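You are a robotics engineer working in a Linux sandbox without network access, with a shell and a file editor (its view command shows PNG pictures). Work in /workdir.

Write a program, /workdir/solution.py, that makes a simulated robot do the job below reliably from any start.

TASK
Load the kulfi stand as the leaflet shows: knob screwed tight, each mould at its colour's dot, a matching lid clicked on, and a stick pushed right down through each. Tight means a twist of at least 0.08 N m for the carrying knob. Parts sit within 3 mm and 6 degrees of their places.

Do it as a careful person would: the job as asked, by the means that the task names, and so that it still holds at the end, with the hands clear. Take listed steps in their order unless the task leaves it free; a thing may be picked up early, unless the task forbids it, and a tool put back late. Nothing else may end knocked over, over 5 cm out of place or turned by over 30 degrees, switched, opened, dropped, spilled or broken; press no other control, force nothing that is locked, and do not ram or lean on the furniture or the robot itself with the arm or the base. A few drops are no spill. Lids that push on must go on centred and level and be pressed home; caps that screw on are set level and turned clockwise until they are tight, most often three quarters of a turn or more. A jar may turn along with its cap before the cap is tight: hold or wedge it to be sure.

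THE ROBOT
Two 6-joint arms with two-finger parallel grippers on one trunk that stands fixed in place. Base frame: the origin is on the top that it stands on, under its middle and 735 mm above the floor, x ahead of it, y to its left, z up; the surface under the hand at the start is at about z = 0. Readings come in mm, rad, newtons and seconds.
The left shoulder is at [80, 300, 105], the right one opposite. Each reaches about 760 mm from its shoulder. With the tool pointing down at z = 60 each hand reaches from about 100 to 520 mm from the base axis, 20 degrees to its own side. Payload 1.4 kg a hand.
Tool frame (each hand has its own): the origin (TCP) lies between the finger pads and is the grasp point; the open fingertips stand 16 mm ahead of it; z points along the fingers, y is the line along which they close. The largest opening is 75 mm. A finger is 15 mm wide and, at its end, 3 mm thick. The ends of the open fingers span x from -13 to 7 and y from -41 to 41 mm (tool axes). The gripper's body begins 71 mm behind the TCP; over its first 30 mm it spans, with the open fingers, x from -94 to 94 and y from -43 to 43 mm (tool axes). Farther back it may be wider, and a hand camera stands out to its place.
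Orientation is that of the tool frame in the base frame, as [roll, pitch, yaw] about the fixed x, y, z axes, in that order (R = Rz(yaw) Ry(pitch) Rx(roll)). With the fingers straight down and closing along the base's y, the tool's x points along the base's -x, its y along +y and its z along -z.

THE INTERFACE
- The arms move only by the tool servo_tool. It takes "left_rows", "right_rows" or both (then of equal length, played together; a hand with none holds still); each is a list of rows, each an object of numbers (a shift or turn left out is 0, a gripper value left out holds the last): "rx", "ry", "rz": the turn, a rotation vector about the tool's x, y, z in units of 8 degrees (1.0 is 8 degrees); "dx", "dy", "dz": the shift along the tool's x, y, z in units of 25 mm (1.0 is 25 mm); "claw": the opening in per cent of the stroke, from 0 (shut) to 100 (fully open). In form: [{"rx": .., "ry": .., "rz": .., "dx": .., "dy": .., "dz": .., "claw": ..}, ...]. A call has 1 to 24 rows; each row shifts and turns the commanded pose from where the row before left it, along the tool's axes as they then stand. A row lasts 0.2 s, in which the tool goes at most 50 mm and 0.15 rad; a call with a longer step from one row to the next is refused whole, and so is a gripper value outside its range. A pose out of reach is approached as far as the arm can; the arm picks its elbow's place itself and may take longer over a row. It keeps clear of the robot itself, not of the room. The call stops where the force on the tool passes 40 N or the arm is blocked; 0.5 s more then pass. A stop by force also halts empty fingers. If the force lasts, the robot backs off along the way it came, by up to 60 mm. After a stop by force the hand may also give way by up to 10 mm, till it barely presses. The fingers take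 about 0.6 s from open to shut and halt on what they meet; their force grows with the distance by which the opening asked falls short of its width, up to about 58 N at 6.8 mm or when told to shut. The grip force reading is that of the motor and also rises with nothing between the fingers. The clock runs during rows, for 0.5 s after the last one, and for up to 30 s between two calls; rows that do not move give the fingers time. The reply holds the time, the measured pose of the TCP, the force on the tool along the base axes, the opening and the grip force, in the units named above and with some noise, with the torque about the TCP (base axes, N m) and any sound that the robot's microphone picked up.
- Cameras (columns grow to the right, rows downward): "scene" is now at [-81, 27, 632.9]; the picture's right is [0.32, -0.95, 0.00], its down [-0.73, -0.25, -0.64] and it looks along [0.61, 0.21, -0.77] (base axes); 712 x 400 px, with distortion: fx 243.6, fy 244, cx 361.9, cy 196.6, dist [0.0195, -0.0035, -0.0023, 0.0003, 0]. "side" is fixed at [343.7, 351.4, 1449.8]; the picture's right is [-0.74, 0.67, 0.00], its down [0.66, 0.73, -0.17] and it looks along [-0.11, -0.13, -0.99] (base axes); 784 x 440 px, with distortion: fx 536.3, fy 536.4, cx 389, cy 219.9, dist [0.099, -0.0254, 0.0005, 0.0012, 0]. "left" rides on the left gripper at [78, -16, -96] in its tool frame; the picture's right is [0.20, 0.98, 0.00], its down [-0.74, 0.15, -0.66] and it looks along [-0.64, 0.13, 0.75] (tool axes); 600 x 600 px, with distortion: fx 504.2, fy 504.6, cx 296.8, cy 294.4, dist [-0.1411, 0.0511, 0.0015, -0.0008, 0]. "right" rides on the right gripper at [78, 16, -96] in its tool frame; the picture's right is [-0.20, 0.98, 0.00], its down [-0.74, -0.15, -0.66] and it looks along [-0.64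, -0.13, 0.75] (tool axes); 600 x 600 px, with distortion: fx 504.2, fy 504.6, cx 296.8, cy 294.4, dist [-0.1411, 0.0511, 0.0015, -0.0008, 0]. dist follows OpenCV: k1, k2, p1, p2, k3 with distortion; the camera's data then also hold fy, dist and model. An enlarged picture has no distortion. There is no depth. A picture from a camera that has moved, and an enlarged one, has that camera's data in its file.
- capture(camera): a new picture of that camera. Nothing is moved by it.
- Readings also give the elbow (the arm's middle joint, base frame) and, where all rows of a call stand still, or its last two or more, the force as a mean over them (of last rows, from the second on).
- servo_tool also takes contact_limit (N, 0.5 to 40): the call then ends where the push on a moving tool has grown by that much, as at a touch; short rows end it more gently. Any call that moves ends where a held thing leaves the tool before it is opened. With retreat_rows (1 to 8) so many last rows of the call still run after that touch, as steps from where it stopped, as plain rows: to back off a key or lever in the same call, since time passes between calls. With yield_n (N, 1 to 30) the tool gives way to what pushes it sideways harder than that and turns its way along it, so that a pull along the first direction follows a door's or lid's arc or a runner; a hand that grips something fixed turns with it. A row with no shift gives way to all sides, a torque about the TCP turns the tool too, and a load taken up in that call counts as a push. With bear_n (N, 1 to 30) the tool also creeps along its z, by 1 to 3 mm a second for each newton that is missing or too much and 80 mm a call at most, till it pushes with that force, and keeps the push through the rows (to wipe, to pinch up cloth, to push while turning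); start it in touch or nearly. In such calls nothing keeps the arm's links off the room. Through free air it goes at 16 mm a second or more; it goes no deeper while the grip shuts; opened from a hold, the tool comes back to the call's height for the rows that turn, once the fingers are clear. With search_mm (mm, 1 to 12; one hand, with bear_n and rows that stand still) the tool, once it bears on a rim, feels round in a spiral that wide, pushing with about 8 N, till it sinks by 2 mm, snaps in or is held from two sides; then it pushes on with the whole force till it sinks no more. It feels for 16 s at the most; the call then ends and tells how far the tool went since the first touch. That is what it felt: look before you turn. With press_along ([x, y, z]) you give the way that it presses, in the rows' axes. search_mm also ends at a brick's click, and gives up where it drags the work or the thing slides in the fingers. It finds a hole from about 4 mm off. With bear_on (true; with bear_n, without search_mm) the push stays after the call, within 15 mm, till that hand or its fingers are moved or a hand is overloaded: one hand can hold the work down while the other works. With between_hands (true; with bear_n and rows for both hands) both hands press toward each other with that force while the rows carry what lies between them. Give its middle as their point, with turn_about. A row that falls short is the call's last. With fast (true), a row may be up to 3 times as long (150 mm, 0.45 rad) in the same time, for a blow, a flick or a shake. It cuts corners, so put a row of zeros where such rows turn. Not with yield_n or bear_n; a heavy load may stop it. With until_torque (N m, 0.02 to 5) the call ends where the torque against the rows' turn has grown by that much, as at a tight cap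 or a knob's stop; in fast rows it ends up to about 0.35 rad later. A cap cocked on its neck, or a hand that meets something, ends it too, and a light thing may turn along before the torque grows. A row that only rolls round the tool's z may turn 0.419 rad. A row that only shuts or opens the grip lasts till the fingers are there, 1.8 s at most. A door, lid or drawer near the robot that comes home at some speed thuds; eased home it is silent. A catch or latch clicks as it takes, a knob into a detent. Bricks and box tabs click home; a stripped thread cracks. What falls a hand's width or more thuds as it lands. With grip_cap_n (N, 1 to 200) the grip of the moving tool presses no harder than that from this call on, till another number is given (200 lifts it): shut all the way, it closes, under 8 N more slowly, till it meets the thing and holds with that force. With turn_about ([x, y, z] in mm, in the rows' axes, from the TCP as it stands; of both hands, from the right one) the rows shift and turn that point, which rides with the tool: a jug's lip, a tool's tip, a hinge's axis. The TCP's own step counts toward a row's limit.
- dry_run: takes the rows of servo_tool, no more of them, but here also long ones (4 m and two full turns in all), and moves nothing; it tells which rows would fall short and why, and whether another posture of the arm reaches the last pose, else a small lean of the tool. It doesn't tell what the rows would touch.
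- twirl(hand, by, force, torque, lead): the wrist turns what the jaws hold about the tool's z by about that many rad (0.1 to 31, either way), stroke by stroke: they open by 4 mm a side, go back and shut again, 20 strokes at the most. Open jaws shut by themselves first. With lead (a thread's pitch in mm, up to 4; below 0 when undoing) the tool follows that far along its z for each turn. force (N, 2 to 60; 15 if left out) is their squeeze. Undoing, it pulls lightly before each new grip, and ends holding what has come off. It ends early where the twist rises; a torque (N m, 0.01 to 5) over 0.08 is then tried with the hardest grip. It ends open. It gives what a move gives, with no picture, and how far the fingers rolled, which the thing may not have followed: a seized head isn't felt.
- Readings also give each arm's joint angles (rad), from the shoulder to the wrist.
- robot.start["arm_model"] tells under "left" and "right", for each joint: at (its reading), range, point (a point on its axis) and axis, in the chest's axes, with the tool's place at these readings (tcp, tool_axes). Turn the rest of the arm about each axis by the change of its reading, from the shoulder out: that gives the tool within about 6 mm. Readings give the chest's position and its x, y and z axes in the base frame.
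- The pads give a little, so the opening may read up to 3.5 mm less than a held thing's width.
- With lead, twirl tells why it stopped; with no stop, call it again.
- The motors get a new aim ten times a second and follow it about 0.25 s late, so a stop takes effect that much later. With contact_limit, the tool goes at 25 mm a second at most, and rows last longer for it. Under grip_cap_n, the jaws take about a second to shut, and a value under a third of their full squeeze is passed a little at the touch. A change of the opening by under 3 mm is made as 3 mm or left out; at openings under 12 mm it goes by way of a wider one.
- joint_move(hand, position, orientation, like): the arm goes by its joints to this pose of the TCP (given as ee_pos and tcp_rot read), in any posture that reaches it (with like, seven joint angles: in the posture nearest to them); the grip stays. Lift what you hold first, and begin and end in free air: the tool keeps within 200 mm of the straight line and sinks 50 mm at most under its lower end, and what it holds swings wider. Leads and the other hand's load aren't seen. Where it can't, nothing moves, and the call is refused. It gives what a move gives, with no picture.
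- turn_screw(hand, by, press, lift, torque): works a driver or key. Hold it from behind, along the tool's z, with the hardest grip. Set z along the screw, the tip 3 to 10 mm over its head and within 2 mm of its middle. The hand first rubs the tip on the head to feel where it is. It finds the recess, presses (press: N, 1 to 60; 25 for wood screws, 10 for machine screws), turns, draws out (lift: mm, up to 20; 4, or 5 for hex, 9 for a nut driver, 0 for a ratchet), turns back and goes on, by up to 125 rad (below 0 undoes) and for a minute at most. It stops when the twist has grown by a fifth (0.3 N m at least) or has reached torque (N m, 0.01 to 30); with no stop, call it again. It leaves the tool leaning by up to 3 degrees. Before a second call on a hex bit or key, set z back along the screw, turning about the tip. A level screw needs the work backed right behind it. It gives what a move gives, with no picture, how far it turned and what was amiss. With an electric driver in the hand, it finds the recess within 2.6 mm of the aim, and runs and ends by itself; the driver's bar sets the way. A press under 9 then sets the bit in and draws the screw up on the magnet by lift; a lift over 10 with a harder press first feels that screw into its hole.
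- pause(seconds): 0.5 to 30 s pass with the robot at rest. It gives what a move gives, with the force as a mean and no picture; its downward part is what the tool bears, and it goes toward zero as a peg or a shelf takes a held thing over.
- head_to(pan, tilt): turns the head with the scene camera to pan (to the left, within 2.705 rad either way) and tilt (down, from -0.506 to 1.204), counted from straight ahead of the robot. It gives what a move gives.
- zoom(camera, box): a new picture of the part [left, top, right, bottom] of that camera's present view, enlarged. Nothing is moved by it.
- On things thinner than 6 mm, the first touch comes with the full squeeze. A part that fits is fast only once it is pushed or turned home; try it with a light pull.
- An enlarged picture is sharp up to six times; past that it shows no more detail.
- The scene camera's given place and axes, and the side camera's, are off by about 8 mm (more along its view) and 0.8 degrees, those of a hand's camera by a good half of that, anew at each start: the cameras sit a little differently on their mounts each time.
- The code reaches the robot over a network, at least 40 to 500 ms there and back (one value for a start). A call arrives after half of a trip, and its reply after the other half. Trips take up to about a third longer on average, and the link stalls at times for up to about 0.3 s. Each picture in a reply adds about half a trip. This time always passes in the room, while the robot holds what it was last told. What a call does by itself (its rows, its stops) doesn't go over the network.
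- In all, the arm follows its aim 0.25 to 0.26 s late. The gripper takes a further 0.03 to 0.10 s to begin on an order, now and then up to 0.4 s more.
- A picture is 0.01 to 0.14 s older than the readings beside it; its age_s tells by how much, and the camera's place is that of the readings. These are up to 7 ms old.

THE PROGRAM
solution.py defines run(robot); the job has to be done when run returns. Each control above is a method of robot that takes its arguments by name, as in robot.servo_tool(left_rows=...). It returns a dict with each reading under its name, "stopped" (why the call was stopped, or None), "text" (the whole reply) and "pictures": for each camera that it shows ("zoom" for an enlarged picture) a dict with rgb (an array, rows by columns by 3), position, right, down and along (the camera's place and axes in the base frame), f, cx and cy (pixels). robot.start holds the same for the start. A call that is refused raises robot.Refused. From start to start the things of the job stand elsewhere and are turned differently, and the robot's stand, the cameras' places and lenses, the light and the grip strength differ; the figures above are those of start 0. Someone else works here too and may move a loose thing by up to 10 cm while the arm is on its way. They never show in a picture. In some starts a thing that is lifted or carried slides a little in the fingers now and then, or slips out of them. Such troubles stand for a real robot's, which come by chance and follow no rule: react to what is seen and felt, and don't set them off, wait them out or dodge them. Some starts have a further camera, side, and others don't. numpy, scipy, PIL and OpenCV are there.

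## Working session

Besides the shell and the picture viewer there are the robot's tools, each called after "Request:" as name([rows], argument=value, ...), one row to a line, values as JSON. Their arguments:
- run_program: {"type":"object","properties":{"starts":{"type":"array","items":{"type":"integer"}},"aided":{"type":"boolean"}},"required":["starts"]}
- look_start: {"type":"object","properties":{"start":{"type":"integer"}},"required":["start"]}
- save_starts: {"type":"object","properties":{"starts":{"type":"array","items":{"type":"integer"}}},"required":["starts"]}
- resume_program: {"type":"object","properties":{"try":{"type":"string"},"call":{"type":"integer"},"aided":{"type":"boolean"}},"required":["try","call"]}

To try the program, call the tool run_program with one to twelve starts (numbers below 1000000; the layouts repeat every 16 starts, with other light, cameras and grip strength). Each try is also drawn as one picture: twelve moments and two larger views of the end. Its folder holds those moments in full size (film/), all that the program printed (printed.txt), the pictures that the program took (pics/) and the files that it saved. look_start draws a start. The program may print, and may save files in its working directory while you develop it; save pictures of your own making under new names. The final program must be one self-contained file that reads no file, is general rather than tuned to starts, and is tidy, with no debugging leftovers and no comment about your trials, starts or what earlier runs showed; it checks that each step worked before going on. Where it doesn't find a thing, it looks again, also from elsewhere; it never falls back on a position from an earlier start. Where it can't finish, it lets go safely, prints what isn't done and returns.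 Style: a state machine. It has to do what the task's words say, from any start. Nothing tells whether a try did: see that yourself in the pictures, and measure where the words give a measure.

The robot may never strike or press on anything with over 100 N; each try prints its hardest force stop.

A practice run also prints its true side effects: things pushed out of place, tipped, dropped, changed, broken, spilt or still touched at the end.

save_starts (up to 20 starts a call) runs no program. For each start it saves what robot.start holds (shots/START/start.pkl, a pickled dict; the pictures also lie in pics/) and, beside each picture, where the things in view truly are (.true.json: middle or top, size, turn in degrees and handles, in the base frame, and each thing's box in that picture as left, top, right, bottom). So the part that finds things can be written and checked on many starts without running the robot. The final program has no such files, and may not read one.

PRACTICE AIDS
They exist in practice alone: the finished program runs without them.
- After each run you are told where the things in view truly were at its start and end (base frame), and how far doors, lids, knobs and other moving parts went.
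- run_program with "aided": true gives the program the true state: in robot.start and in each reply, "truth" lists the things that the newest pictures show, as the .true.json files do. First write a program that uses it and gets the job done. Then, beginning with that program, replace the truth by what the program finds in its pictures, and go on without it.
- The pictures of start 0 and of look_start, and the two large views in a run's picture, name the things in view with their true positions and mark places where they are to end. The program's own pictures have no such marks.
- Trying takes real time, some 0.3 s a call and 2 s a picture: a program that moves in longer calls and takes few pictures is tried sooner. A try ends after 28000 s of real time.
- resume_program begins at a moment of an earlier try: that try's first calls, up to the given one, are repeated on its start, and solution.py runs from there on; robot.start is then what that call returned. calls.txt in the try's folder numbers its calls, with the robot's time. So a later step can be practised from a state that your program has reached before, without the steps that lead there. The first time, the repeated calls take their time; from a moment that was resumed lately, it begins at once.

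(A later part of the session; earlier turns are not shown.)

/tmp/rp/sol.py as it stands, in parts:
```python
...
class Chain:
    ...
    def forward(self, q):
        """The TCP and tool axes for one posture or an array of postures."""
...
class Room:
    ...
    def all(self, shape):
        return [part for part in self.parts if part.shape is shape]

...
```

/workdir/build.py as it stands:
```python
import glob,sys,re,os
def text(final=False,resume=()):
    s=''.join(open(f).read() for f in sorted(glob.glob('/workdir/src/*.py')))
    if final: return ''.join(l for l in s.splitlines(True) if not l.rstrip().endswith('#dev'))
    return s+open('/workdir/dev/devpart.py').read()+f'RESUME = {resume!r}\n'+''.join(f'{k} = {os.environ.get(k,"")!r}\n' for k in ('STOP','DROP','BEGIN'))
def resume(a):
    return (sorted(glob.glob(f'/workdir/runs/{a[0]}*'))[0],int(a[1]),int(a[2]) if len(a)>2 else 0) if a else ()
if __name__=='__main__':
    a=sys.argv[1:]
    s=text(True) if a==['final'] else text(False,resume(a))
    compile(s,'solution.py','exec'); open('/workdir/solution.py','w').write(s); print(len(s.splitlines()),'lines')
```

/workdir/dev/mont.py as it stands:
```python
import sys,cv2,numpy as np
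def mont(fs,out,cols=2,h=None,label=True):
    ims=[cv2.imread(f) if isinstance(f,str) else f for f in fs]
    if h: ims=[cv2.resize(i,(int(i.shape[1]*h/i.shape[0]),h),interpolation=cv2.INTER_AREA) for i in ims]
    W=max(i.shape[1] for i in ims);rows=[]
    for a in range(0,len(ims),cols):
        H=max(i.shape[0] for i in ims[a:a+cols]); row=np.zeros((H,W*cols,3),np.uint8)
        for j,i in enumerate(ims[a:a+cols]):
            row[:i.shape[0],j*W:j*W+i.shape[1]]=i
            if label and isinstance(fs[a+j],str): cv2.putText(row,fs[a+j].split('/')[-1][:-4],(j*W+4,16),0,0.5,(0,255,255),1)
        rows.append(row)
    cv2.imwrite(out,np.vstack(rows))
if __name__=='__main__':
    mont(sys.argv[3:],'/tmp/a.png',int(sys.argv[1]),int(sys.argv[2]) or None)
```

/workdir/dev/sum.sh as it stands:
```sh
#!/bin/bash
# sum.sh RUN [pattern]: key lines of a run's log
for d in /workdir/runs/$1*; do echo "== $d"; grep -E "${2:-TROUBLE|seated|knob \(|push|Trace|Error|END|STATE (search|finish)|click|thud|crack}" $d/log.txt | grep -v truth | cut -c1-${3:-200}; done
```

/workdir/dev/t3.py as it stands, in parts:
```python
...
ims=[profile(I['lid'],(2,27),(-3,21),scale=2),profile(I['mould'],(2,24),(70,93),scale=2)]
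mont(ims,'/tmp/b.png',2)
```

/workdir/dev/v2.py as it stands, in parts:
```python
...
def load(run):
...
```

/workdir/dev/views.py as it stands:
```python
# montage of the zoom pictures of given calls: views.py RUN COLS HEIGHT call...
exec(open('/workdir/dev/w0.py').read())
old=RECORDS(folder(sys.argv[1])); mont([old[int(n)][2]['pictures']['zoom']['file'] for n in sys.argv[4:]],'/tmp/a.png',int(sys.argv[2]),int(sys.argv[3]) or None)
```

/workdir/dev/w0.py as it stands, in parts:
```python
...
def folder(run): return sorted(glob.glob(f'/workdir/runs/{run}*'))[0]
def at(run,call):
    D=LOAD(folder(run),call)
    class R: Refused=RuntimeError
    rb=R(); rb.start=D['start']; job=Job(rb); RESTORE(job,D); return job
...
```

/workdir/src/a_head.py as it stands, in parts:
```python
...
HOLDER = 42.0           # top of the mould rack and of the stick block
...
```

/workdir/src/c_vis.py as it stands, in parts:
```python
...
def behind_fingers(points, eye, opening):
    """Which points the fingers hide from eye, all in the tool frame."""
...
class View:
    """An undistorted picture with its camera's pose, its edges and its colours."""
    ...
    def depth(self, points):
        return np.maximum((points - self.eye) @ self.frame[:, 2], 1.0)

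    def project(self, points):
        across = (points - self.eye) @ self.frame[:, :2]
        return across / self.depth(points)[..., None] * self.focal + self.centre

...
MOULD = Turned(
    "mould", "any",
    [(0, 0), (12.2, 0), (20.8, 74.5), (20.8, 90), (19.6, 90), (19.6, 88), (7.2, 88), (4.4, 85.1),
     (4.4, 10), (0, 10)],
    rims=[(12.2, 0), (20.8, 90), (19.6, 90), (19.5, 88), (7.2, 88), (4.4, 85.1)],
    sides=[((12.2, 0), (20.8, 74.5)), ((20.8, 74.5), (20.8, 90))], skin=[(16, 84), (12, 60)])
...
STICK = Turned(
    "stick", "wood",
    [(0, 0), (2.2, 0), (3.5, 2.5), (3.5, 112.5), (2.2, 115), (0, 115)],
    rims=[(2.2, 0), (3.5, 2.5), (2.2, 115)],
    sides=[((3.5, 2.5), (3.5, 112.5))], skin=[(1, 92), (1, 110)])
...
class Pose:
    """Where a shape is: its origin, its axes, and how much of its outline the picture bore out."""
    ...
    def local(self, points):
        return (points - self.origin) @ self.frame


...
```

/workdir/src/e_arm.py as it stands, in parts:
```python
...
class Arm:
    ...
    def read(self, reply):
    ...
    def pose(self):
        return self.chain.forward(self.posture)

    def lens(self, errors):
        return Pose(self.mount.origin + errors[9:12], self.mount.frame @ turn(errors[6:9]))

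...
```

Request:
run_program(starts=[6,11], aided=true)

```text
start 6: the program ran to its end; ended at 653 s after 451 calls; force stops 0; side effects: none; picture: runs/022_start6/film.png
truly, at the start (base frame, mm): pista kulfi mould middle [238.0, 505.0, 57.0], turned -90.0 degrees; bamboo stick middle [158.0, -285.0, 70.0], turned -90.0 degrees; mango kulfi mould middle [163.0, 425.0, 57.0], turned -90.0 degrees; bamboo stick middle [228.0, -285.0, 70.0], turned -90.0 degrees; rose kulfi mould middle [313.0, 505.0, 57.0], turned -90.0 degrees; bamboo stick middle [298.0, -285.0, 70.0], turned -90.0 degrees; pista kulfi mould middle [313.0, 425.0, 57.0], turned -90.0 degrees; bamboo stick middle [178.0, -335.0, 70.0], turned -90.0 degrees; mango kulfi mould middle [163.0, 505.0, 57.0], turned -90.0 degrees; bamboo stick middle [248.0, -335.0, 70.0], turned -90.0 degrees; rose kulfi mould middle [238.0, 425.0, 57.0], turned -90.0 degrees; bamboo stick middle [318.0, -335.0, 70.0], turned -90.0 degrees; carrying knob middle [323.0, -20.0, 29.0], turned -90.0 degrees; mould lid middle [272.0, 241.0, 21.0], turned -179.0 degrees; mould lid middle [317.0, 335.0, 21.0], turned -90.0 degrees; mould lid middle [159.0, 335.0, 21.0], turned -90.0 degrees
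truly, at the end (base frame, mm): pista kulfi mould middle [345.0, 148.0, 16.0], turned -154.0 degrees; bamboo stick middle [158.0, -285.0, 70.0], turned -90.0 degrees; mango kulfi mould middle [163.0, 425.0, 57.0], turned -90.0 degrees; bamboo stick middle [254.0, -222.0, 43.0], turned -100.0 degrees; rose kulfi mould middle [311.0, 504.0, 57.0], turned -90.0 degrees; bamboo stick middle [298.0, -285.0, 70.0], turned -90.0 degrees; pista kulfi mould middle [320.0, 424.0, 58.0], turned -90.0 degrees; bamboo stick middle [206.0, -243.0, 15.0], turned -85.0 degrees; mango kulfi mould middle [259.0, 434.0, 54.0], turned -135.0 degrees; bamboo stick middle [251.0, -333.0, 70.0], turned -90.0 degrees; rose kulfi mould middle [344.0, 345.0, 57.0], turned -115.0 degrees; bamboo stick middle [319.0, -305.0, 45.0], turned -96.0 degrees; carrying knob middle [316.0, -30.0, 29.0], turned -90.0 degrees; mould lid middle [302.0, 238.0, 21.0], turned -179.0 degrees; mould lid middle [214.0, 43.0, 9.0], turned -96.0 degrees; mould lid middle [159.0, 335.0, 21.0], turned -90.0 degrees

start 11: the program ran to its end; ended at 717 s after 481 calls; force stops 0; side effects: none; picture: runs/022_start11/film.png
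truly, at the start (base frame, mm): pista kulfi mould middle [261.0, 450.0, 57.0], turned -87.0 degrees; bamboo stick middle [208.0, -335.0, 70.0], turned -90.0 degrees; mango kulfi mould middle [190.0, 366.0, 57.0], turned -87.0 degrees; bamboo stick middle [278.0, -335.0, 70.0], turned -90.0 degrees; rose kulfi mould middle [335.0, 455.0, 57.0], turned -87.0 degrees; bamboo stick middle [348.0, -335.0, 70.0], turned -90.0 degrees; pista kulfi mould middle [340.0, 375.0, 57.0], turned -87.0 degrees; bamboo stick middle [228.0, -385.0, 70.0], turned -90.0 degrees; mango kulfi mould middle [186.0, 446.0, 57.0], turned -87.0 degrees; bamboo stick middle [298.0, -385.0, 70.0], turned -90.0 degrees; rose kulfi mould middle [265.0, 370.0, 57.0], turned -87.0 degrees; bamboo stick middle [368.0, -385.0, 70.0], turned -90.0 degrees; carrying knob middle [373.0, -70.0, 29.0], turned -90.0 degrees; mould lid middle [272.0, 157.0, 21.0], turned -72.0 degrees; mould lid middle [349.0, 285.0, 21.0], turned -87.0 degrees; mould lid middle [165.0, 298.0, 21.0], turned -102.0 degrees
truly, at the end (base frame, mm): pista kulfi mould middle [278.0, 16.0, 16.0], turned 171.0 degrees; bamboo stick middle [298.0, -217.0, 66.0], turned -21.0 degrees; mango kulfi mould middle [189.0, 366.0, 57.0], turned -87.0 degrees; bamboo stick middle [281.0, -332.0, 69.0], turned -90.0 degrees; rose kulfi mould middle [369.0, 281.0, 28.0], turned -93.0 degrees; bamboo stick middle [345.0, -332.0, 69.0], turned -90.0 degrees; pista kulfi mould middle [369.0, 227.0, 28.0], turned -97.0 degrees; bamboo stick middle [183.0, -192.0, 19.0], turned -91.0 degrees; mango kulfi mould middle [186.0, 446.0, 57.0], turned -87.0 degrees; bamboo stick middle [312.0, -252.0, 47.0], turned -152.0 degrees; rose kulfi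 mould middle [227.0, 125.0, 24.0], turned -159.0 degrees; bamboo stick middle [334.0, -304.0, 15.0], turned -93.0 degrees; carrying knob middle [352.0, -106.0, 29.0], turned -93.0 degrees; mould lid middle [285.0, 246.0, 21.0], turned -72.0 degrees; mould lid middle [390.0, 165.0, 17.0], turned -105.0 degrees; mould lid middle [165.0, 298.0, 21.0], turned -102.0 degrees
```

```bash
cd /workdir; dev/sum.sh 022 "DROP|TROUBLE|END|Error|Trouble" 200; cat > dev/x0.py <<'E'
exec(open('/workdir/dev/w0.py').read())
def drilljob(run):
    n=[l.split('|')[0] for l in open(folder(run)+'/log.txt') if 'DRILL snap' in l][0]; return at(run,int(n))
def mkview(job,d):
    v=View(dict(rgb=cv2.imdecode(d['rgb'],1),f=d['f'],cx=d['c'][0],cy=d['c'][1]),d['eye'],d['frame'])
    if d['hand']:
        arm=getattr(job,d['hand']); tool=Pose(*arm.chain.forward(d['state']+arm.errors[:6])); lens=arm.lens(arm.errors).origin
        v.hides=lambda p:behind_fingers(tool.local(p),lens,d['opening'])
    return v
def drill(run): return [(int(f[-6:-4]),pickle.load(open(f,'rb'))) for f in sorted(glob.glob(folder(run)+'/drill/*.pkl'))]
def tile(ims,cols,h,name='/tmp/a.png'):
    ims=[cv2.resize(i,(h*i.shape[1]//i.shape[0],h),interpolation=cv2.INTER_AREA) for i in ims]; w=max(i.shape[1] for i in ims)
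    ims=[np.pad(i,((0,0),(0,w-i.shape[1]),(0,0))) for i in ims]; ims+=[ims[0]*0]*(-len(ims)%cols)
    cv2.imwrite(name,np.vstack([np.hstack(ims[i:i+cols]) for i in range(0,len(ims),cols)]))
E
cat > /tmp/t.py <<'E'
exec(open('/workdir/dev/x0.py').read())
for run,name in (('022_start6','/tmp/a.png'),('022_start11','/tmp/b.png')):
    ims=[]
    for n,d in drill(run):
        if d['near']:
            im=cv2.imdecode(d['near'][len(d['near'])//2]['rgb'],1)[...,::-1].copy(); ims.append(cv2.putText(im,str(n),(10,50),0,2,(0,255,255),4))
    tile(ims,6,250,name)
E
python3 /tmp/t.py
```

```text
== /workdir/runs/022_start11
92|139 DROP 0 stick way [ 295.02 -235.91  218.22] [([334.0, -303.0, 15.0], 90)]
115|170 DROP 1 stick way [ 305.72 -253.25  223.47] [([312.0, -252.0, 47.0], 55), ([334.0, -304.0, 15.0], 90)]
139|202 DROP 2 stick lift [ 344.03 -337.85  163.81] [([345.0, -332.0, 69.0], 6)]
164|236 DROP 3 knob way [ 309.95 -154.34  168.24] [([352.0, -106.0, 29.0], 0)]
189|276 DROP 4 orange lid lift [169.62 195.13  68.96] []
218|318 DROP 5 green lid lift [351.09 197.95  62.12] []
226|331 TROUBLE rk(arm.other); hands.take(arm, part)
    raise Trouble(f"the {part} is not seen where it was")
<run_path>.Trouble: the green lid is not seen where it was
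228|338 TROUBLE Traceback (most recent call last):
    raise Trouble(f"the {arm.hand} hand cannot get at the {part}")
<run_path>.Trouble: the left hand cannot get at the pink lid
253|372 DROP 8 orange lid way [351.63 138.72 140.18] [([388.0, 196.0, 25.0], 37)]
279|412 DROP 9 pink lid way [285.04  62.03 131.09] []
303|447 DROP 10 stick lift [ 276.76 -336.9   163.45] [([280.0, -333.0, 70.0], 4)]
325|480 DROP 11 stick way [ 247.96 -135.57  225.73] [([281.0, -332.0, 69.0], 6), ([183.0, -192.0, 19.0], 106)]
350|513 DROP 12 stick way [ 290.28 -201.37  232.36] [([298.0, -217.0, 66.0], 90)]
374|553 DROP 13 pink mould way [241.83  72.77 116.1 ] [([227.0, 125.0, 24.0], 73)]
398|588 DROP 14 orange mould lift [187.82 365.49 141.12] [([189.0, 366.0, 57.0], 0)]
426|627 DROP 15 green mould way [335.14 180.8  127.83] [([388.0, 239.0, 36.0], 73)]
450|669 DROP 16 green mould way [214.29 -67.91 164.37] [([278.0, 16.0, 16.0], 83)]
475|708 DROP 17 pink mould way [384.76 196.61 207.2 ] [([369.0, 281.0, 28.0], 83), ([369.0, 227.0, 28.0], 83)]
481|717 END real 483.84 cpu 33.88
== /workdir/runs/022_start6
97|142 DROP 0 stick way [ 341.28 -246.79  237.11] [([319.0, -305.0, 45.0], 90)]
120|172 DROP 1 stick lift [ 293.36 -287.54  160.52] [([298.0, -285.0, 70.0], 0)]
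144|203 DROP 2 stick lift [ 244.1  -336.41  160.99] [([251.0, -334.0, 70.0], 3)]
171|239 DROP 3 knob way [277.25 -76.09 152.37] [([316.0, -30.0, 29.0], 0)]
198|281 DROP 4 green lid way [249.84 -33.69 148.86] []
222|322 DROP 5 orange lid way [189.86  21.28  43.25] [([238.0, 48.0, 9.0], 0)]
247|363 DROP 6 pink lid way [292.52  43.88 148.45] []
255|375 TROUBLE rk(arm.other); hands.take(arm, part)
    raise Trouble(f"the {part} is not seen where it was")
<run_path>.Trouble: the green lid is not seen where it was
257|382 TROUBLE Traceback (most recent call last):
    raise Trouble(f"the {arm.hand} hand cannot get at the {part}")
<run_path>.Trouble: the left hand cannot get at the pink lid
274|409 DROP 9 orange lid lift [171.18 195.48  64.44] []
299|444 DROP 10 stick way [ 260.45 -175.86  236.58] [([206.0, -243.0, 15.0], 90)]
322|474 DROP 11 stick way [ 256.03 -199.54  215.31] [([254.0, -222.0, 43.0], 60)]
331|487 TROUBLE b.park(arm.other); hands.take(arm, part)
    raise Trouble(f"the {part} is not seen where it was")
<run_path>.Trouble: the stick is not seen where it was
350|512 DROP 13 green mould lift [314.65 424.52 138.06] [([320.0, 424.0, 58.0], 17)]
372|541 DROP 14 pink mould way [340.23 266.59 201.37] [([344.0, 345.0, 57.0], 25)]
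397|575 DROP 15 pink mould lift [315.56 505.19 139.73] [([311.0, 504.0, 57.0], 0)]
420|609 DROP 16 green mould way [347.68 131.83 269.18] [([345.0, 148.0, 16.0], 83)]
445|645 DROP 17 orange mould way [290.09 410.14 139.05] [([259.0, 434.0, 54.0], 83)]
451|653 END real 464.62 cpu 35.85
```

View /tmp/a.png

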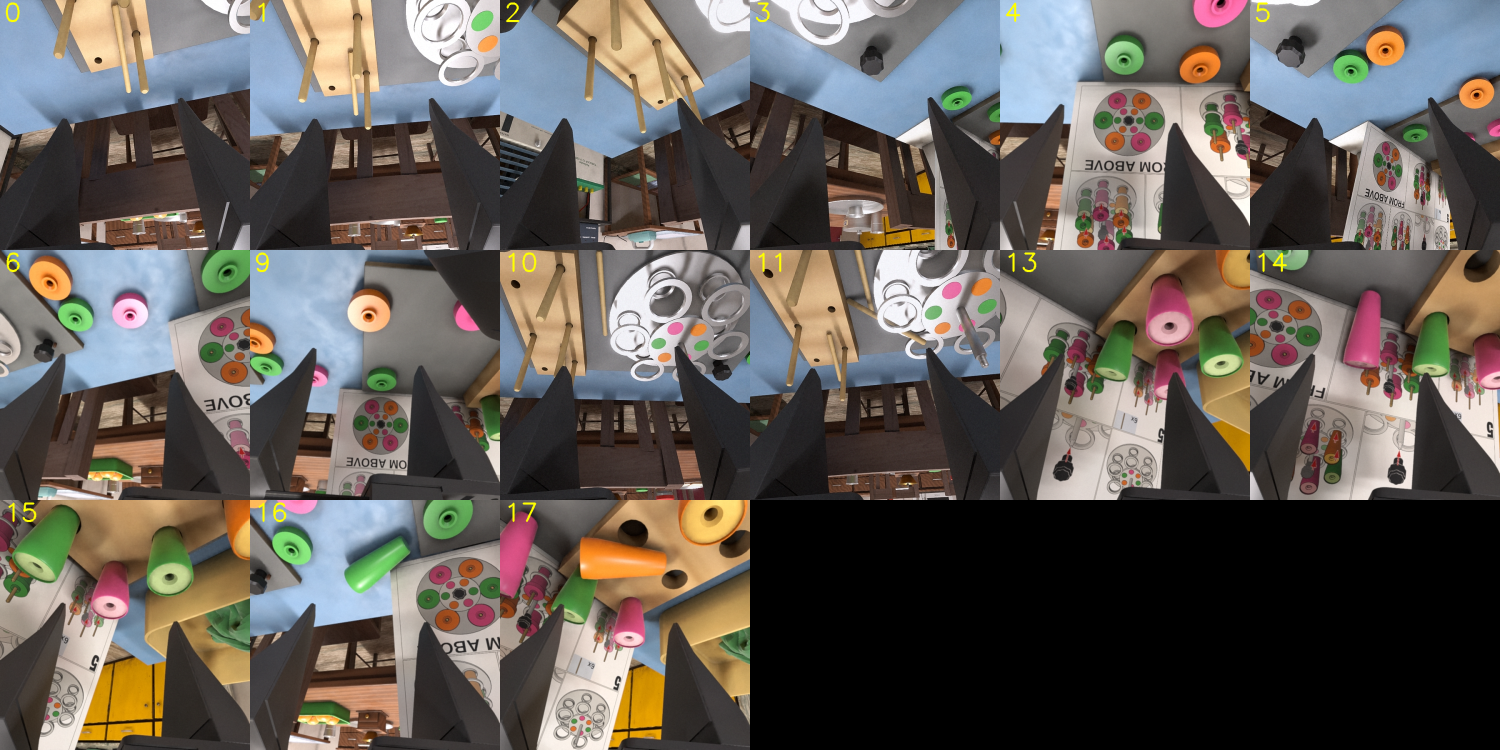

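View /tmp/b.png

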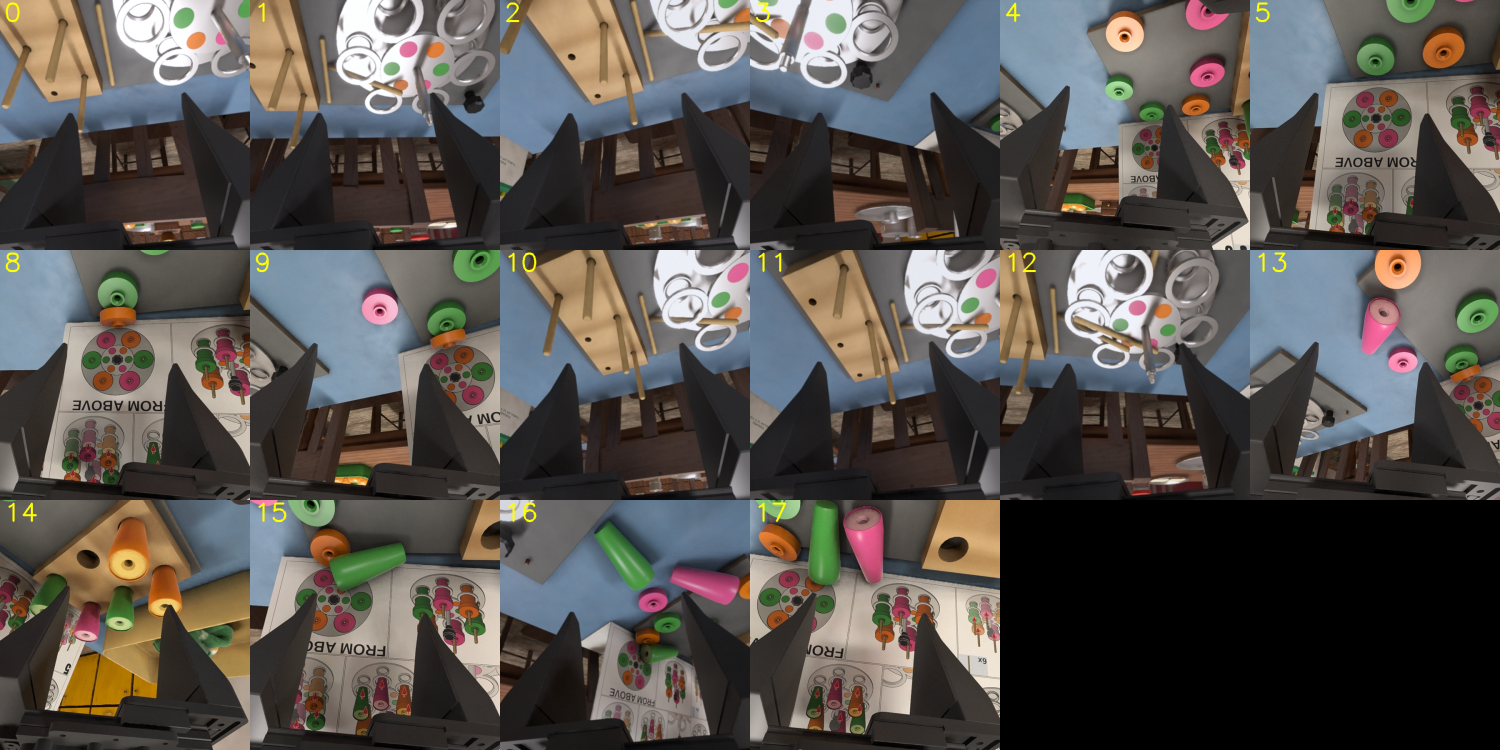

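```bash
cd /workdir && awk -F'|' '($1>=219 && $1<=228)' runs/022_start11/log.txt | cut -c1-200 | grep -v "^ "; awk -F'|' '($1>=248 && $1<=257)|| ($1>=328 && $1<=331)' runs/022_start6/log.txt | cut -c1-200| grep -v "^ "; grep -h "part .* lid" runs/022*/log.txt; python3 dev/views.py 022_start11 3 330 226; cp /tmp/a.png /tmp/b.png; python3 dev/views.py 022_start6 3 330 255 331; python3 -c "
import cv2,numpy as np
a,b=cv2.imread('/tmp/a.png'),cv2.imread('/tmp/b.png'); cv2.imwrite('/tmp/a.png',np.hstack([b[:,:330],a[:,:660]]))"
```

```text
219|322    servo l 16  [321.1, 251.6, 173.9] F [-3.7, 1.0, -2.3] T [-0.02, 0.0, 0.03] o 75.0 0.0  
221|325    servo l 8  [292.6, 214.0, 176.8] F [2.2, 0.8, 2.9] T [-0.08, 0.14, -0.11] o 75.0 0.0  
223|328    servo l 8  [296.2, 167.4, 175.2] F [-4.6, 2.5, -4.7] T [0.01, -0.01, 0.01] o 75.0 0.0  
224|328 plan_grip green lid cost 44.46 tilt 12.0
225|331    servo l 11  [268.3, 157.4, 72.6] F [1.8, -0.8, 0.1] T [0.03, -0.01, 0.07] o 63.0 0.0  
226|331 see green lid False sup 0.02 [271.26 157.62   8.64] lean 0.1 d [ 2.59  0.16 -3.14]
226|331 TROUBLE rk(arm.other); hands.take(arm, part)
227|337    servo l 24 {'contact_limit': 22} [266.8, 157.8, 185.4] F [-1.6, 1.5, -1.8] T [-0.02, -0.06, 0.0] o 63.0 0.1  
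228|338    servo l 1 {'contact_limit': 22} [267.1, 157.5, 188.0] F [-2.5, 1.6, -5.4] T [-0.05, -0.09, -0.05] o 63.0 0.1  
228|338 plan_grip pink lid cost inf tilt 12.0
228|338 TROUBLE Traceback (most recent call last):
228|338 plan_grip orange lid cost 60.77 tilt 12.0
248|368    servo l 18  [289.7, 177.4, 175.4] F [-1.4, 0.5, 2.8] T [-0.04, 0.13, 0.07] o 74.9 0.1  
250|370    servo l 8  [255.2, 148.8, 175.9] F [1.6, -0.7, 1.5] T [0.02, 0.06, -0.07] o 74.9 0.0  
252|373    servo l 8  [249.7, 101.4, 174.2] F [-1.3, 2.9, -2.3] T [-0.09, 0.06, -0.07] o 74.9 0.1  
253|373 plan_grip green lid cost 44.94 tilt 12.0
254|375    servo l 7  [268.7, 244.0, 74.1] F [3.1, -1.1, 1.5] T [0.06, 0.07, 0.06] o 63.0 0.1  
255|375 see green lid False sup 0.13 [295.4  240.75   9.42] lean 1.53 d [23.85 -1.94 -2.5 ]
255|375 TROUBLE rk(arm.other); hands.take(arm, part)
256|381    servo l 24 {'contact_limit': 22} [268.5, 246.1, 184.3] F [-1.3, 0.3, -1.6] T [0.03, -0.09, 0.03] o 63.0 0.1  
257|382    servo l 1 {'contact_limit': 22} [269.3, 245.9, 187.2] F [-0.7, 0.3, -2.4] T [0.01, -0.12, 0.0] o 63.0 0.0  
257|382 plan_grip pink lid cost inf tilt 12.0
257|382 TROUBLE Traceback (most recent call last):
257|382 plan_grip orange lid cost 82.47 tilt 12.0
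328|483    servo r 6  [218.8, -287.6, 182.6] F [-0.4, -0.4, -1.1] T [-0.01, -0.06, -0.05] o 74.9 0.1  
329|483 plan_grip stick cost 4.51 tilt 26.0
330|487    servo r 12  [306.8, -324.5, 164.2] F [-1.9, 0.4, -0.7] T [0.02, 0.04, 0.09] o 42.0 0.0  
331|487 see stick False sup 0.45 [ 298.47 -306.51   12.15] lean 0.23 d [-6.32 19.27  0.11]
331|487 TROUBLE b.park(arm.other); hands.take(arm, part)
75|111 part orange lid [169.67 195.93  22.43] lean 0.0 err None
75|111 part green lid [351.49 201.39  19.55] lean 0.0 err None
75|111 part green lid [268.68 157.46  20.78] lean 0.0 err [-3.32  0.46 -0.22]
75|111 part pink lid [161.96 298.78  21.12] lean 0.0 err [-3.04  0.78  0.12]
75|111 part orange lid [346.1  286.27  20.01] lean 0.0 err [-2.9   1.27 -0.99]
75|111 part pink lid [266.11 302.04  21.33] lean 0.0 err None
78|109 part green lid [307.47 152.53   7.3 ] lean 0.0 err None
78|109 part orange lid [316.18 336.75  20.79] lean 0.0 err [-0.82  1.75 -0.21]
78|109 part pink lid [237.16 336.76  21.33] lean 0.0 err None
78|109 part green lid [271.45 242.48  20.92] lean 0.0 err [-0.55  1.48 -0.08]
78|109 part pink lid [158.4  337.01  20.98] lean 0.0 err [-0.6   2.01 -0.02]
78|109 part orange lid [168.8  200.41  21.61] lean 29.77 err None
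```

View /tmp/a.png

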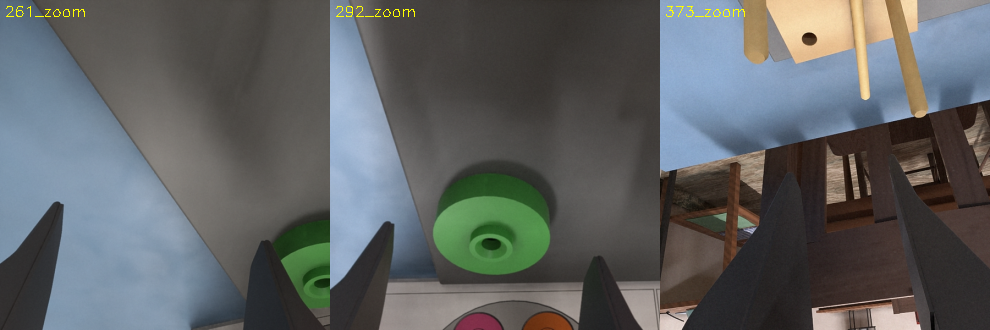

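```bash
cd /workdir && grep -h "part stick" runs/022_start6/log.txt; grep -h "discover stick" runs/022_start6/log.txt | cut -c1-150; grep -h "part stick" runs/022_start11/log.txt runs/021*/log.txt | head -18; cat dev/v5.py; cat replay.py
```

```text
78|109 part stick [ 313.97 -337.87   69.59] lean 0.84 err [-4.03 -2.87 -0.41]
78|109 part stick [ 293.97 -288.19   69.4 ] lean 0.8 err [-4.03 -3.19 -0.6 ]
78|109 part stick [ 244.42 -337.89   70.17] lean 0.83 err [-3.58 -2.89  0.17]
78|109 part stick [ 175.62 -334.24   68.74] lean 0.46 err [-2.38  0.76 -1.26]
78|109 part stick [ 224.46 -287.91   70.67] lean 1.0 err [-3.54 -2.91  0.67]
78|109 part stick [ 304.56 -325.75   69.54] lean 0.46 err [-13.44   9.25  -0.46]
78|109 see discover stick 4 sup 0.96 [ 315.02 -338.56   11.89] lean 0.67 d [-0.02 -0.39 -0.11]
78|109 see discover stick 4 sup 0.97 [ 295.38 -288.41   11.72] lean 0.64 d [-0.04 -0.42 -0.28]
78|109 see discover stick 4 sup 0.93 [ 245.43 -337.74   11.81] lean 0.51 d [ 0.01  0.05 -0.19]
78|109 see discover stick 3 sup 0.94 [ 175.65 -334.49   11.86] lean 0.21 d [ 0.67  0.72 -0.14]
78|109 see discover stick 3 sup 0.96 [ 226.82 -285.07   11.47] lean 0.63 d [-1.22  0.26 -0.53]
78|109 see discover stick 2 sup 0.75 [ 307.61 -327.63   12.13] lean 0.16 d [ 0.2  -0.27  0.13]
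75|111 part stick [ 371.12 -389.52   68.4 ] lean 0.93 err [ 3.12 -4.52 -1.6 ]
75|111 part stick [ 295.44 -387.94   70.84] lean 0.59 err [-2.56 -2.94  0.84]
75|111 part stick [ 348.02 -336.97   68.54] lean 0.68 err [ 0.02 -1.97 -1.46]
75|111 part stick [ 275.17 -338.46   70.35] lean 0.64 err [-2.83 -3.46  0.35]
75|111 part stick [ 226.4  -388.26   70.72] lean 0.61 err [-1.6  -3.26  0.72]
75|111 part stick [ 207.26 -337.44   68.44] lean 0.44 err [-0.74 -2.44 -1.56]
75|105 part stick [ 349.49 -330.93   69.72] lean 0.46 err [ 1.49  4.07 -0.28]
75|105 part stick [ 373.9  -380.97   68.37] lean 0.28 err [ 5.9   4.03 -1.63]
75|105 part stick [ 301.1  -381.38   70.23] lean 0.54 err [3.1  3.62 0.23]
75|105 part stick [ 231.51 -382.45   70.39] lean 0.38 err [3.51 2.55 0.39]
75|105 part stick [ 279.91 -332.     69.98] lean 0.47 err [ 1.91  3.   -0.02]
75|105 part stick [ 295.75 -374.37   69.88] lean 0.62 err [-2.25 10.63 -0.12]
960|1390 part stick [ 349.49 -330.93   69.72] lean 0.46 err [ 1.49  3.07 -0.28]
960|1390 part stick [ 373.9  -380.97   68.37] lean 0.28 err [ 5.9   4.03 -1.63]
960|1390 part stick [ 211.13 -331.2    69.67] lean 0.71 err [ 3.13  2.8  -0.33]
960|1390 part stick [ 342.51 -157.88  102.53] lean 2.0 err [-0.49  4.12  1.53]
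960|1390 part stick [ 294.71 -116.85  101.2 ] lean 2.22 err [2.71 4.15 0.2 ]
960|1390 part stick [ 336.89 -221.32  101.16] lean 2.74 err [2.89 5.68 0.16]
exec(open('/workdir/dev/v2.py').read())
verbose=os.environ.get('V')
def SHOW(view,items,text,hidden=None,guess=None):
    sh,po=items[0]
    if verbose and 'discover' in text: print('   see',text,'view',views.index(view),'sup %.2f'%po.support,po.world(sh.middle),'axis',po.axis)
for run in sys.argv[1:] or RUNS:
    room,eyes,views,T=load(run); n=len(room.parts); t0=time.process_time()
    hints=eyes.census(views)
    print(run,'cpu %.0f'%(time.process_time()-t0),'missing',{s.name:eyes.missing(s) for s in COUNTS if eyes.missing(s)},'hints',[h.round() for h in hints])
    for p in room.parts[n:]:
        c=p.pose.world(p.shape.middle); t=min(T,key=lambda t:np.linalg.norm(c-t['centre']))
        if p.shape is not STICK or lean(p.pose.axis)>0.05 or np.linalg.norm(c-t['centre'])>20: print('   ',p,c,'lean %.0f'%(lean(p.pose.axis)/DEG),'sup %.2f'%p.pose.support,(t['name'],c-t['centre'],t.get('tilt')) if np.linalg.norm(c-t['centre'])<30 else '')
# replay.py RUN FROM [UPTO]: current code from the snapshot at call FROM (0: the start) on the recorded replies
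import sys,os,glob,shutil,build,types
a=(sys.argv[1:]+[10**6])[:3]
shutil.rmtree('/tmp/rp',ignore_errors=True); os.makedirs('/tmp/rp'); os.chdir('/tmp/rp')
s=build.text(False,build.resume(a)); open('/tmp/rp/sol.py','w').write(s)
m=types.ModuleType('sol'); sys.modules['sol']=m
exec(compile(s,'/tmp/rp/sol.py','exec'),m.__dict__); m.DEV['draw']=True
class Dead:
    Refused=RuntimeError
    def __getattr__(s,n): raise SystemExit('replay over')
m.run(Dead())
```

```bash
cd /workdir && cat > /tmp/t.py <<'E'
exec(open('/workdir/dev/x0.py').read())
def line(im,v,a,b,c=(0,0,255)):
    P=np.linspace(a,b,20); P=P[v.depth(P)>20]
    if len(P)>1: cv2.polylines(im,[v.project(P).round().astype(np.int32)],False,c,1,cv2.LINE_AA)
ims=[]
for run,picks in (('022_start11',((2,'near',1),(0,'over',0),(14,'near',1),(17,'near',1))),('022_start6',((10,'near',1),(0,'over',3)))):
    job=drilljob(run); D=dict(drill(run)); room=job.room
    print(room.stand.origin,room.leaflet,room.basket,[(b.low,b.high) for b in room.holders])
    for n,k,i in picks:
        v=mkview(job,D[n][k][i]); im=v.rgb[...,::-1].copy()
        for b in room.holders:
            C=[np.array([x,y,HOLDER]) for x,y in ((b.low[0],b.low[1]),(b.high[0],b.low[1]),(b.high[0],b.high[1]),(b.low[0],b.high[1]))]
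            for a,c in zip(C,C[1:]+C[:1]): line(im,v,a,c)
        f,e=room.leaflet
        line(im,v,np.array([f,e,0]),np.array([f,520,0]),(255,0,0)); line(im,v,np.array([f,e,0]),np.array([f+81,e,300]),(255,0,0)); line(im,v,np.array([50,room.basket,95]),np.array([400,room.basket,95]),(0,255,0))
        ims.append(im)
tile([ims[0],ims[2],ims[3],ims[4]],4,400,'/tmp/a.png'); tile([ims[1],ims[5]],2,400,'/tmp/b.png')
a,b=cv2.imread('/tmp/a.png'),cv2.imread('/tmp/b.png'); cv2.imwrite('/tmp/a.png',np.vstack([a,np.pad(b,((0,0),(0,a.shape[1]-b.shape[1]),(0,0)))]))
E
python3 /tmp/t.py
```

```text
[ 280.54 -191.48   63.  ] (398.53792471433, 78.51935505625556) 525.1504305562985 [(array([143.25, 327.43,   0.  ]), array([376.11, 495.15,  42.  ])), (array([ 165.14, -416.28,    0.  ]), array([ 413.68, -311.5 ,   42.  ]))]
[ 229.56 -141.67   63.  ] (351.18203790029884, 128.33067686903684) 583.6006935674231 [(array([121.59, 387.  ,   0.  ]), array([352.02, 553.6 ,  42.  ])), (array([ 133.22, -364.61,    0.  ]), array([ 355.54, -262.83,   42.  ]))]
```

View /tmp/a.png

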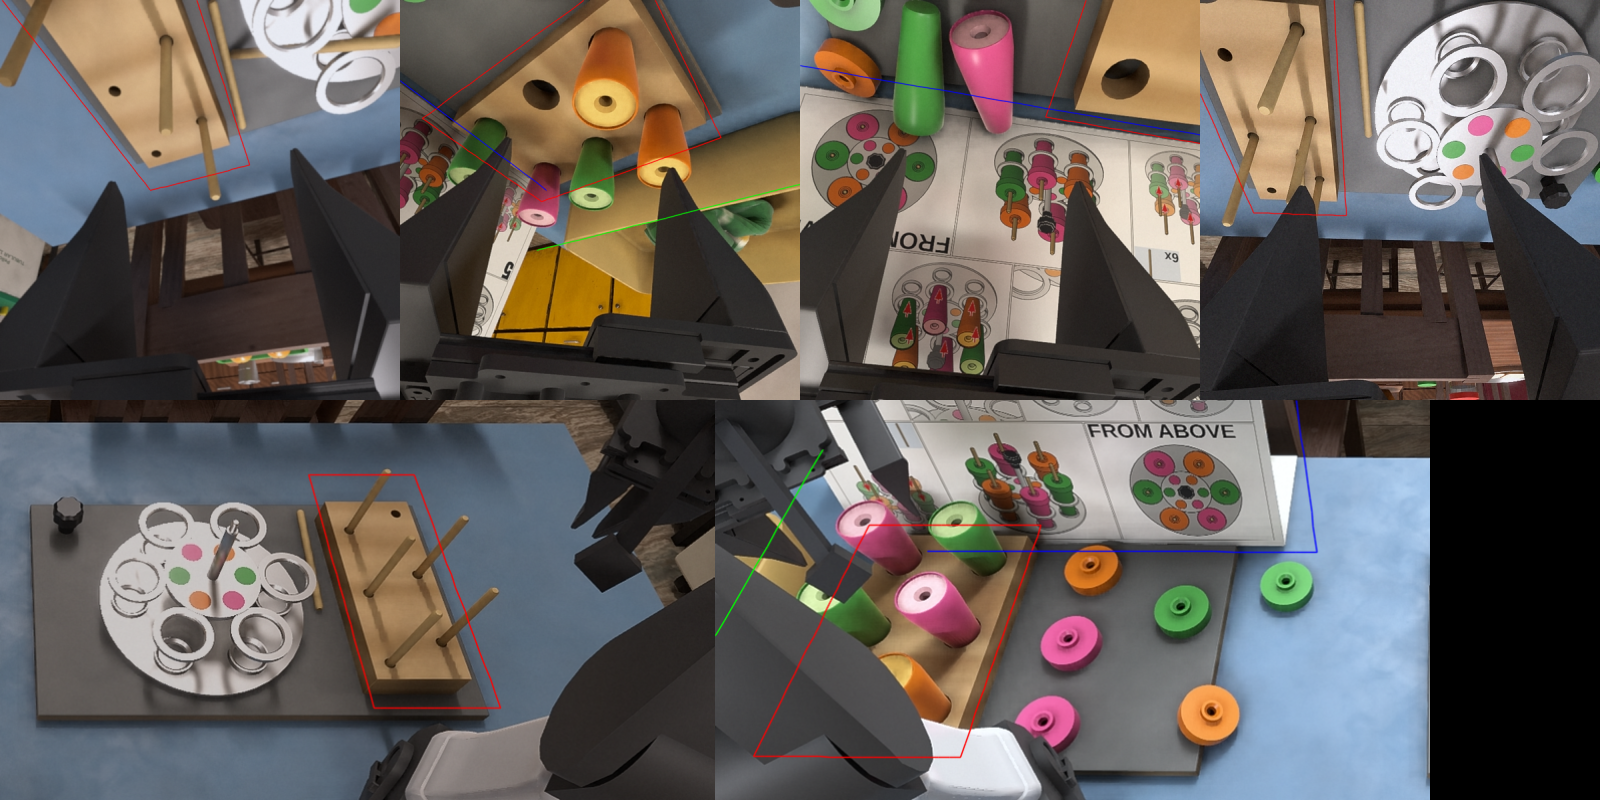

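```bash
cd /workdir && cat > /tmp/t.py <<'E'
exec(open('/workdir/dev/x0.py').read())
def back(v,u,w,z,s=1):
    d=v.frame@np.r_[(np.array([u,w])*s-v.centre)/v.focal,1]; return (v.eye+d*(z-v.eye[2])/d[2]).round()
job=drilljob('022_start11'); D=dict(drill('022_start11')); v=mkview(job,D[0]['over'][0]); s=v.rgb.shape[0]/400
print('block',[back(v,u,w-400,42,s) for u,w in ((327,502),(407,502),(470,679),(362,679))],back(v,470,292,12,s))
print('board',[back(v,u,w-400,12,s) for u,w in ((30,504),(38,716),(489,713))])
v=mkview(job,D[14]['near'][1]); print('rack',[back(v,u-400,w,42,1.5) for u,w in ((456,120),(706,116))])
v=mkview(job,D[17]['near'][1]); print('rack',back(v,275,110,42,1.5),'leaflet',back(v,10,85,0,1.5),back(v,250,114,0,1.5))
print([p.pose.origin.round() for p in job.room.all(MOULD)])
job=drilljob('022_start6'); D=dict(drill('022_start6')); v=mkview(job,D[0]['over'][3])
print('rack',[back(v,u-715,w-400,42,s) for u,w in ((1025,536),(968,690))],'leaflet',[back(v,u-715,w-400,0,s) for u,w in ((1285,545),(1050,541),(1297,458))])
print([p.pose.origin.round() for p in job.room.all(MOULD)])
v=mkview(job,D[10]['near'][1]); print('block',[back(v,u-1200,w,42,1.5) for u,w in ((1236,197),(1337,201))])
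print([p.pose.origin.round() for p in job.room.all(STICK)])
E
python3 /tmp/t.py
```

```text
block [array([ 379., -322.,   42.]), array([ 379., -400.,   42.]), array([ 191., -399.,   42.]), array([ 191., -308.,   42.])] [ 193. -416.   12.]
board [array([399., -35.,  12.]), array([169., -37.,  12.]), array([ 173., -426.,   12.])]
rack [array([349., 346.,  42.]), array([146., 462.,  42.])]
rack [365. 348.  42.] leaflet [417. 122.   0.] [404. 341.   0.]
[array([263., 371.,  12.]), array([188., 367.,  12.]), array([338., 376.,  11.]), array([258., 451.,  12.]), array([333., 455.,  12.]), array([181., 449.,  12.])]
rack [array([339., 398.,  42.]), array([180., 400.,  42.])] leaflet [array([359., 161.,   0.]), array([363., 399.,   0.]), array([474., 161.,   0.])]
[array([314., 427.,  11.]), array([239., 427.,  12.]), array([313., 506.,  12.]), array([236., 514.,   8.]), array([160., 506.,  14.]), array([160., 428.,  13.])]
block [array([ 329., -375.,   42.]), array([ 330., -272.,   42.])]
[array([ 314., -339.,   12.]), array([ 294., -289.,   12.]), array([ 244., -339.,   13.]), array([ 175., -334.,   11.]), array([ 224., -289.,   13.]), array([ 305., -326.,   12.])]
```

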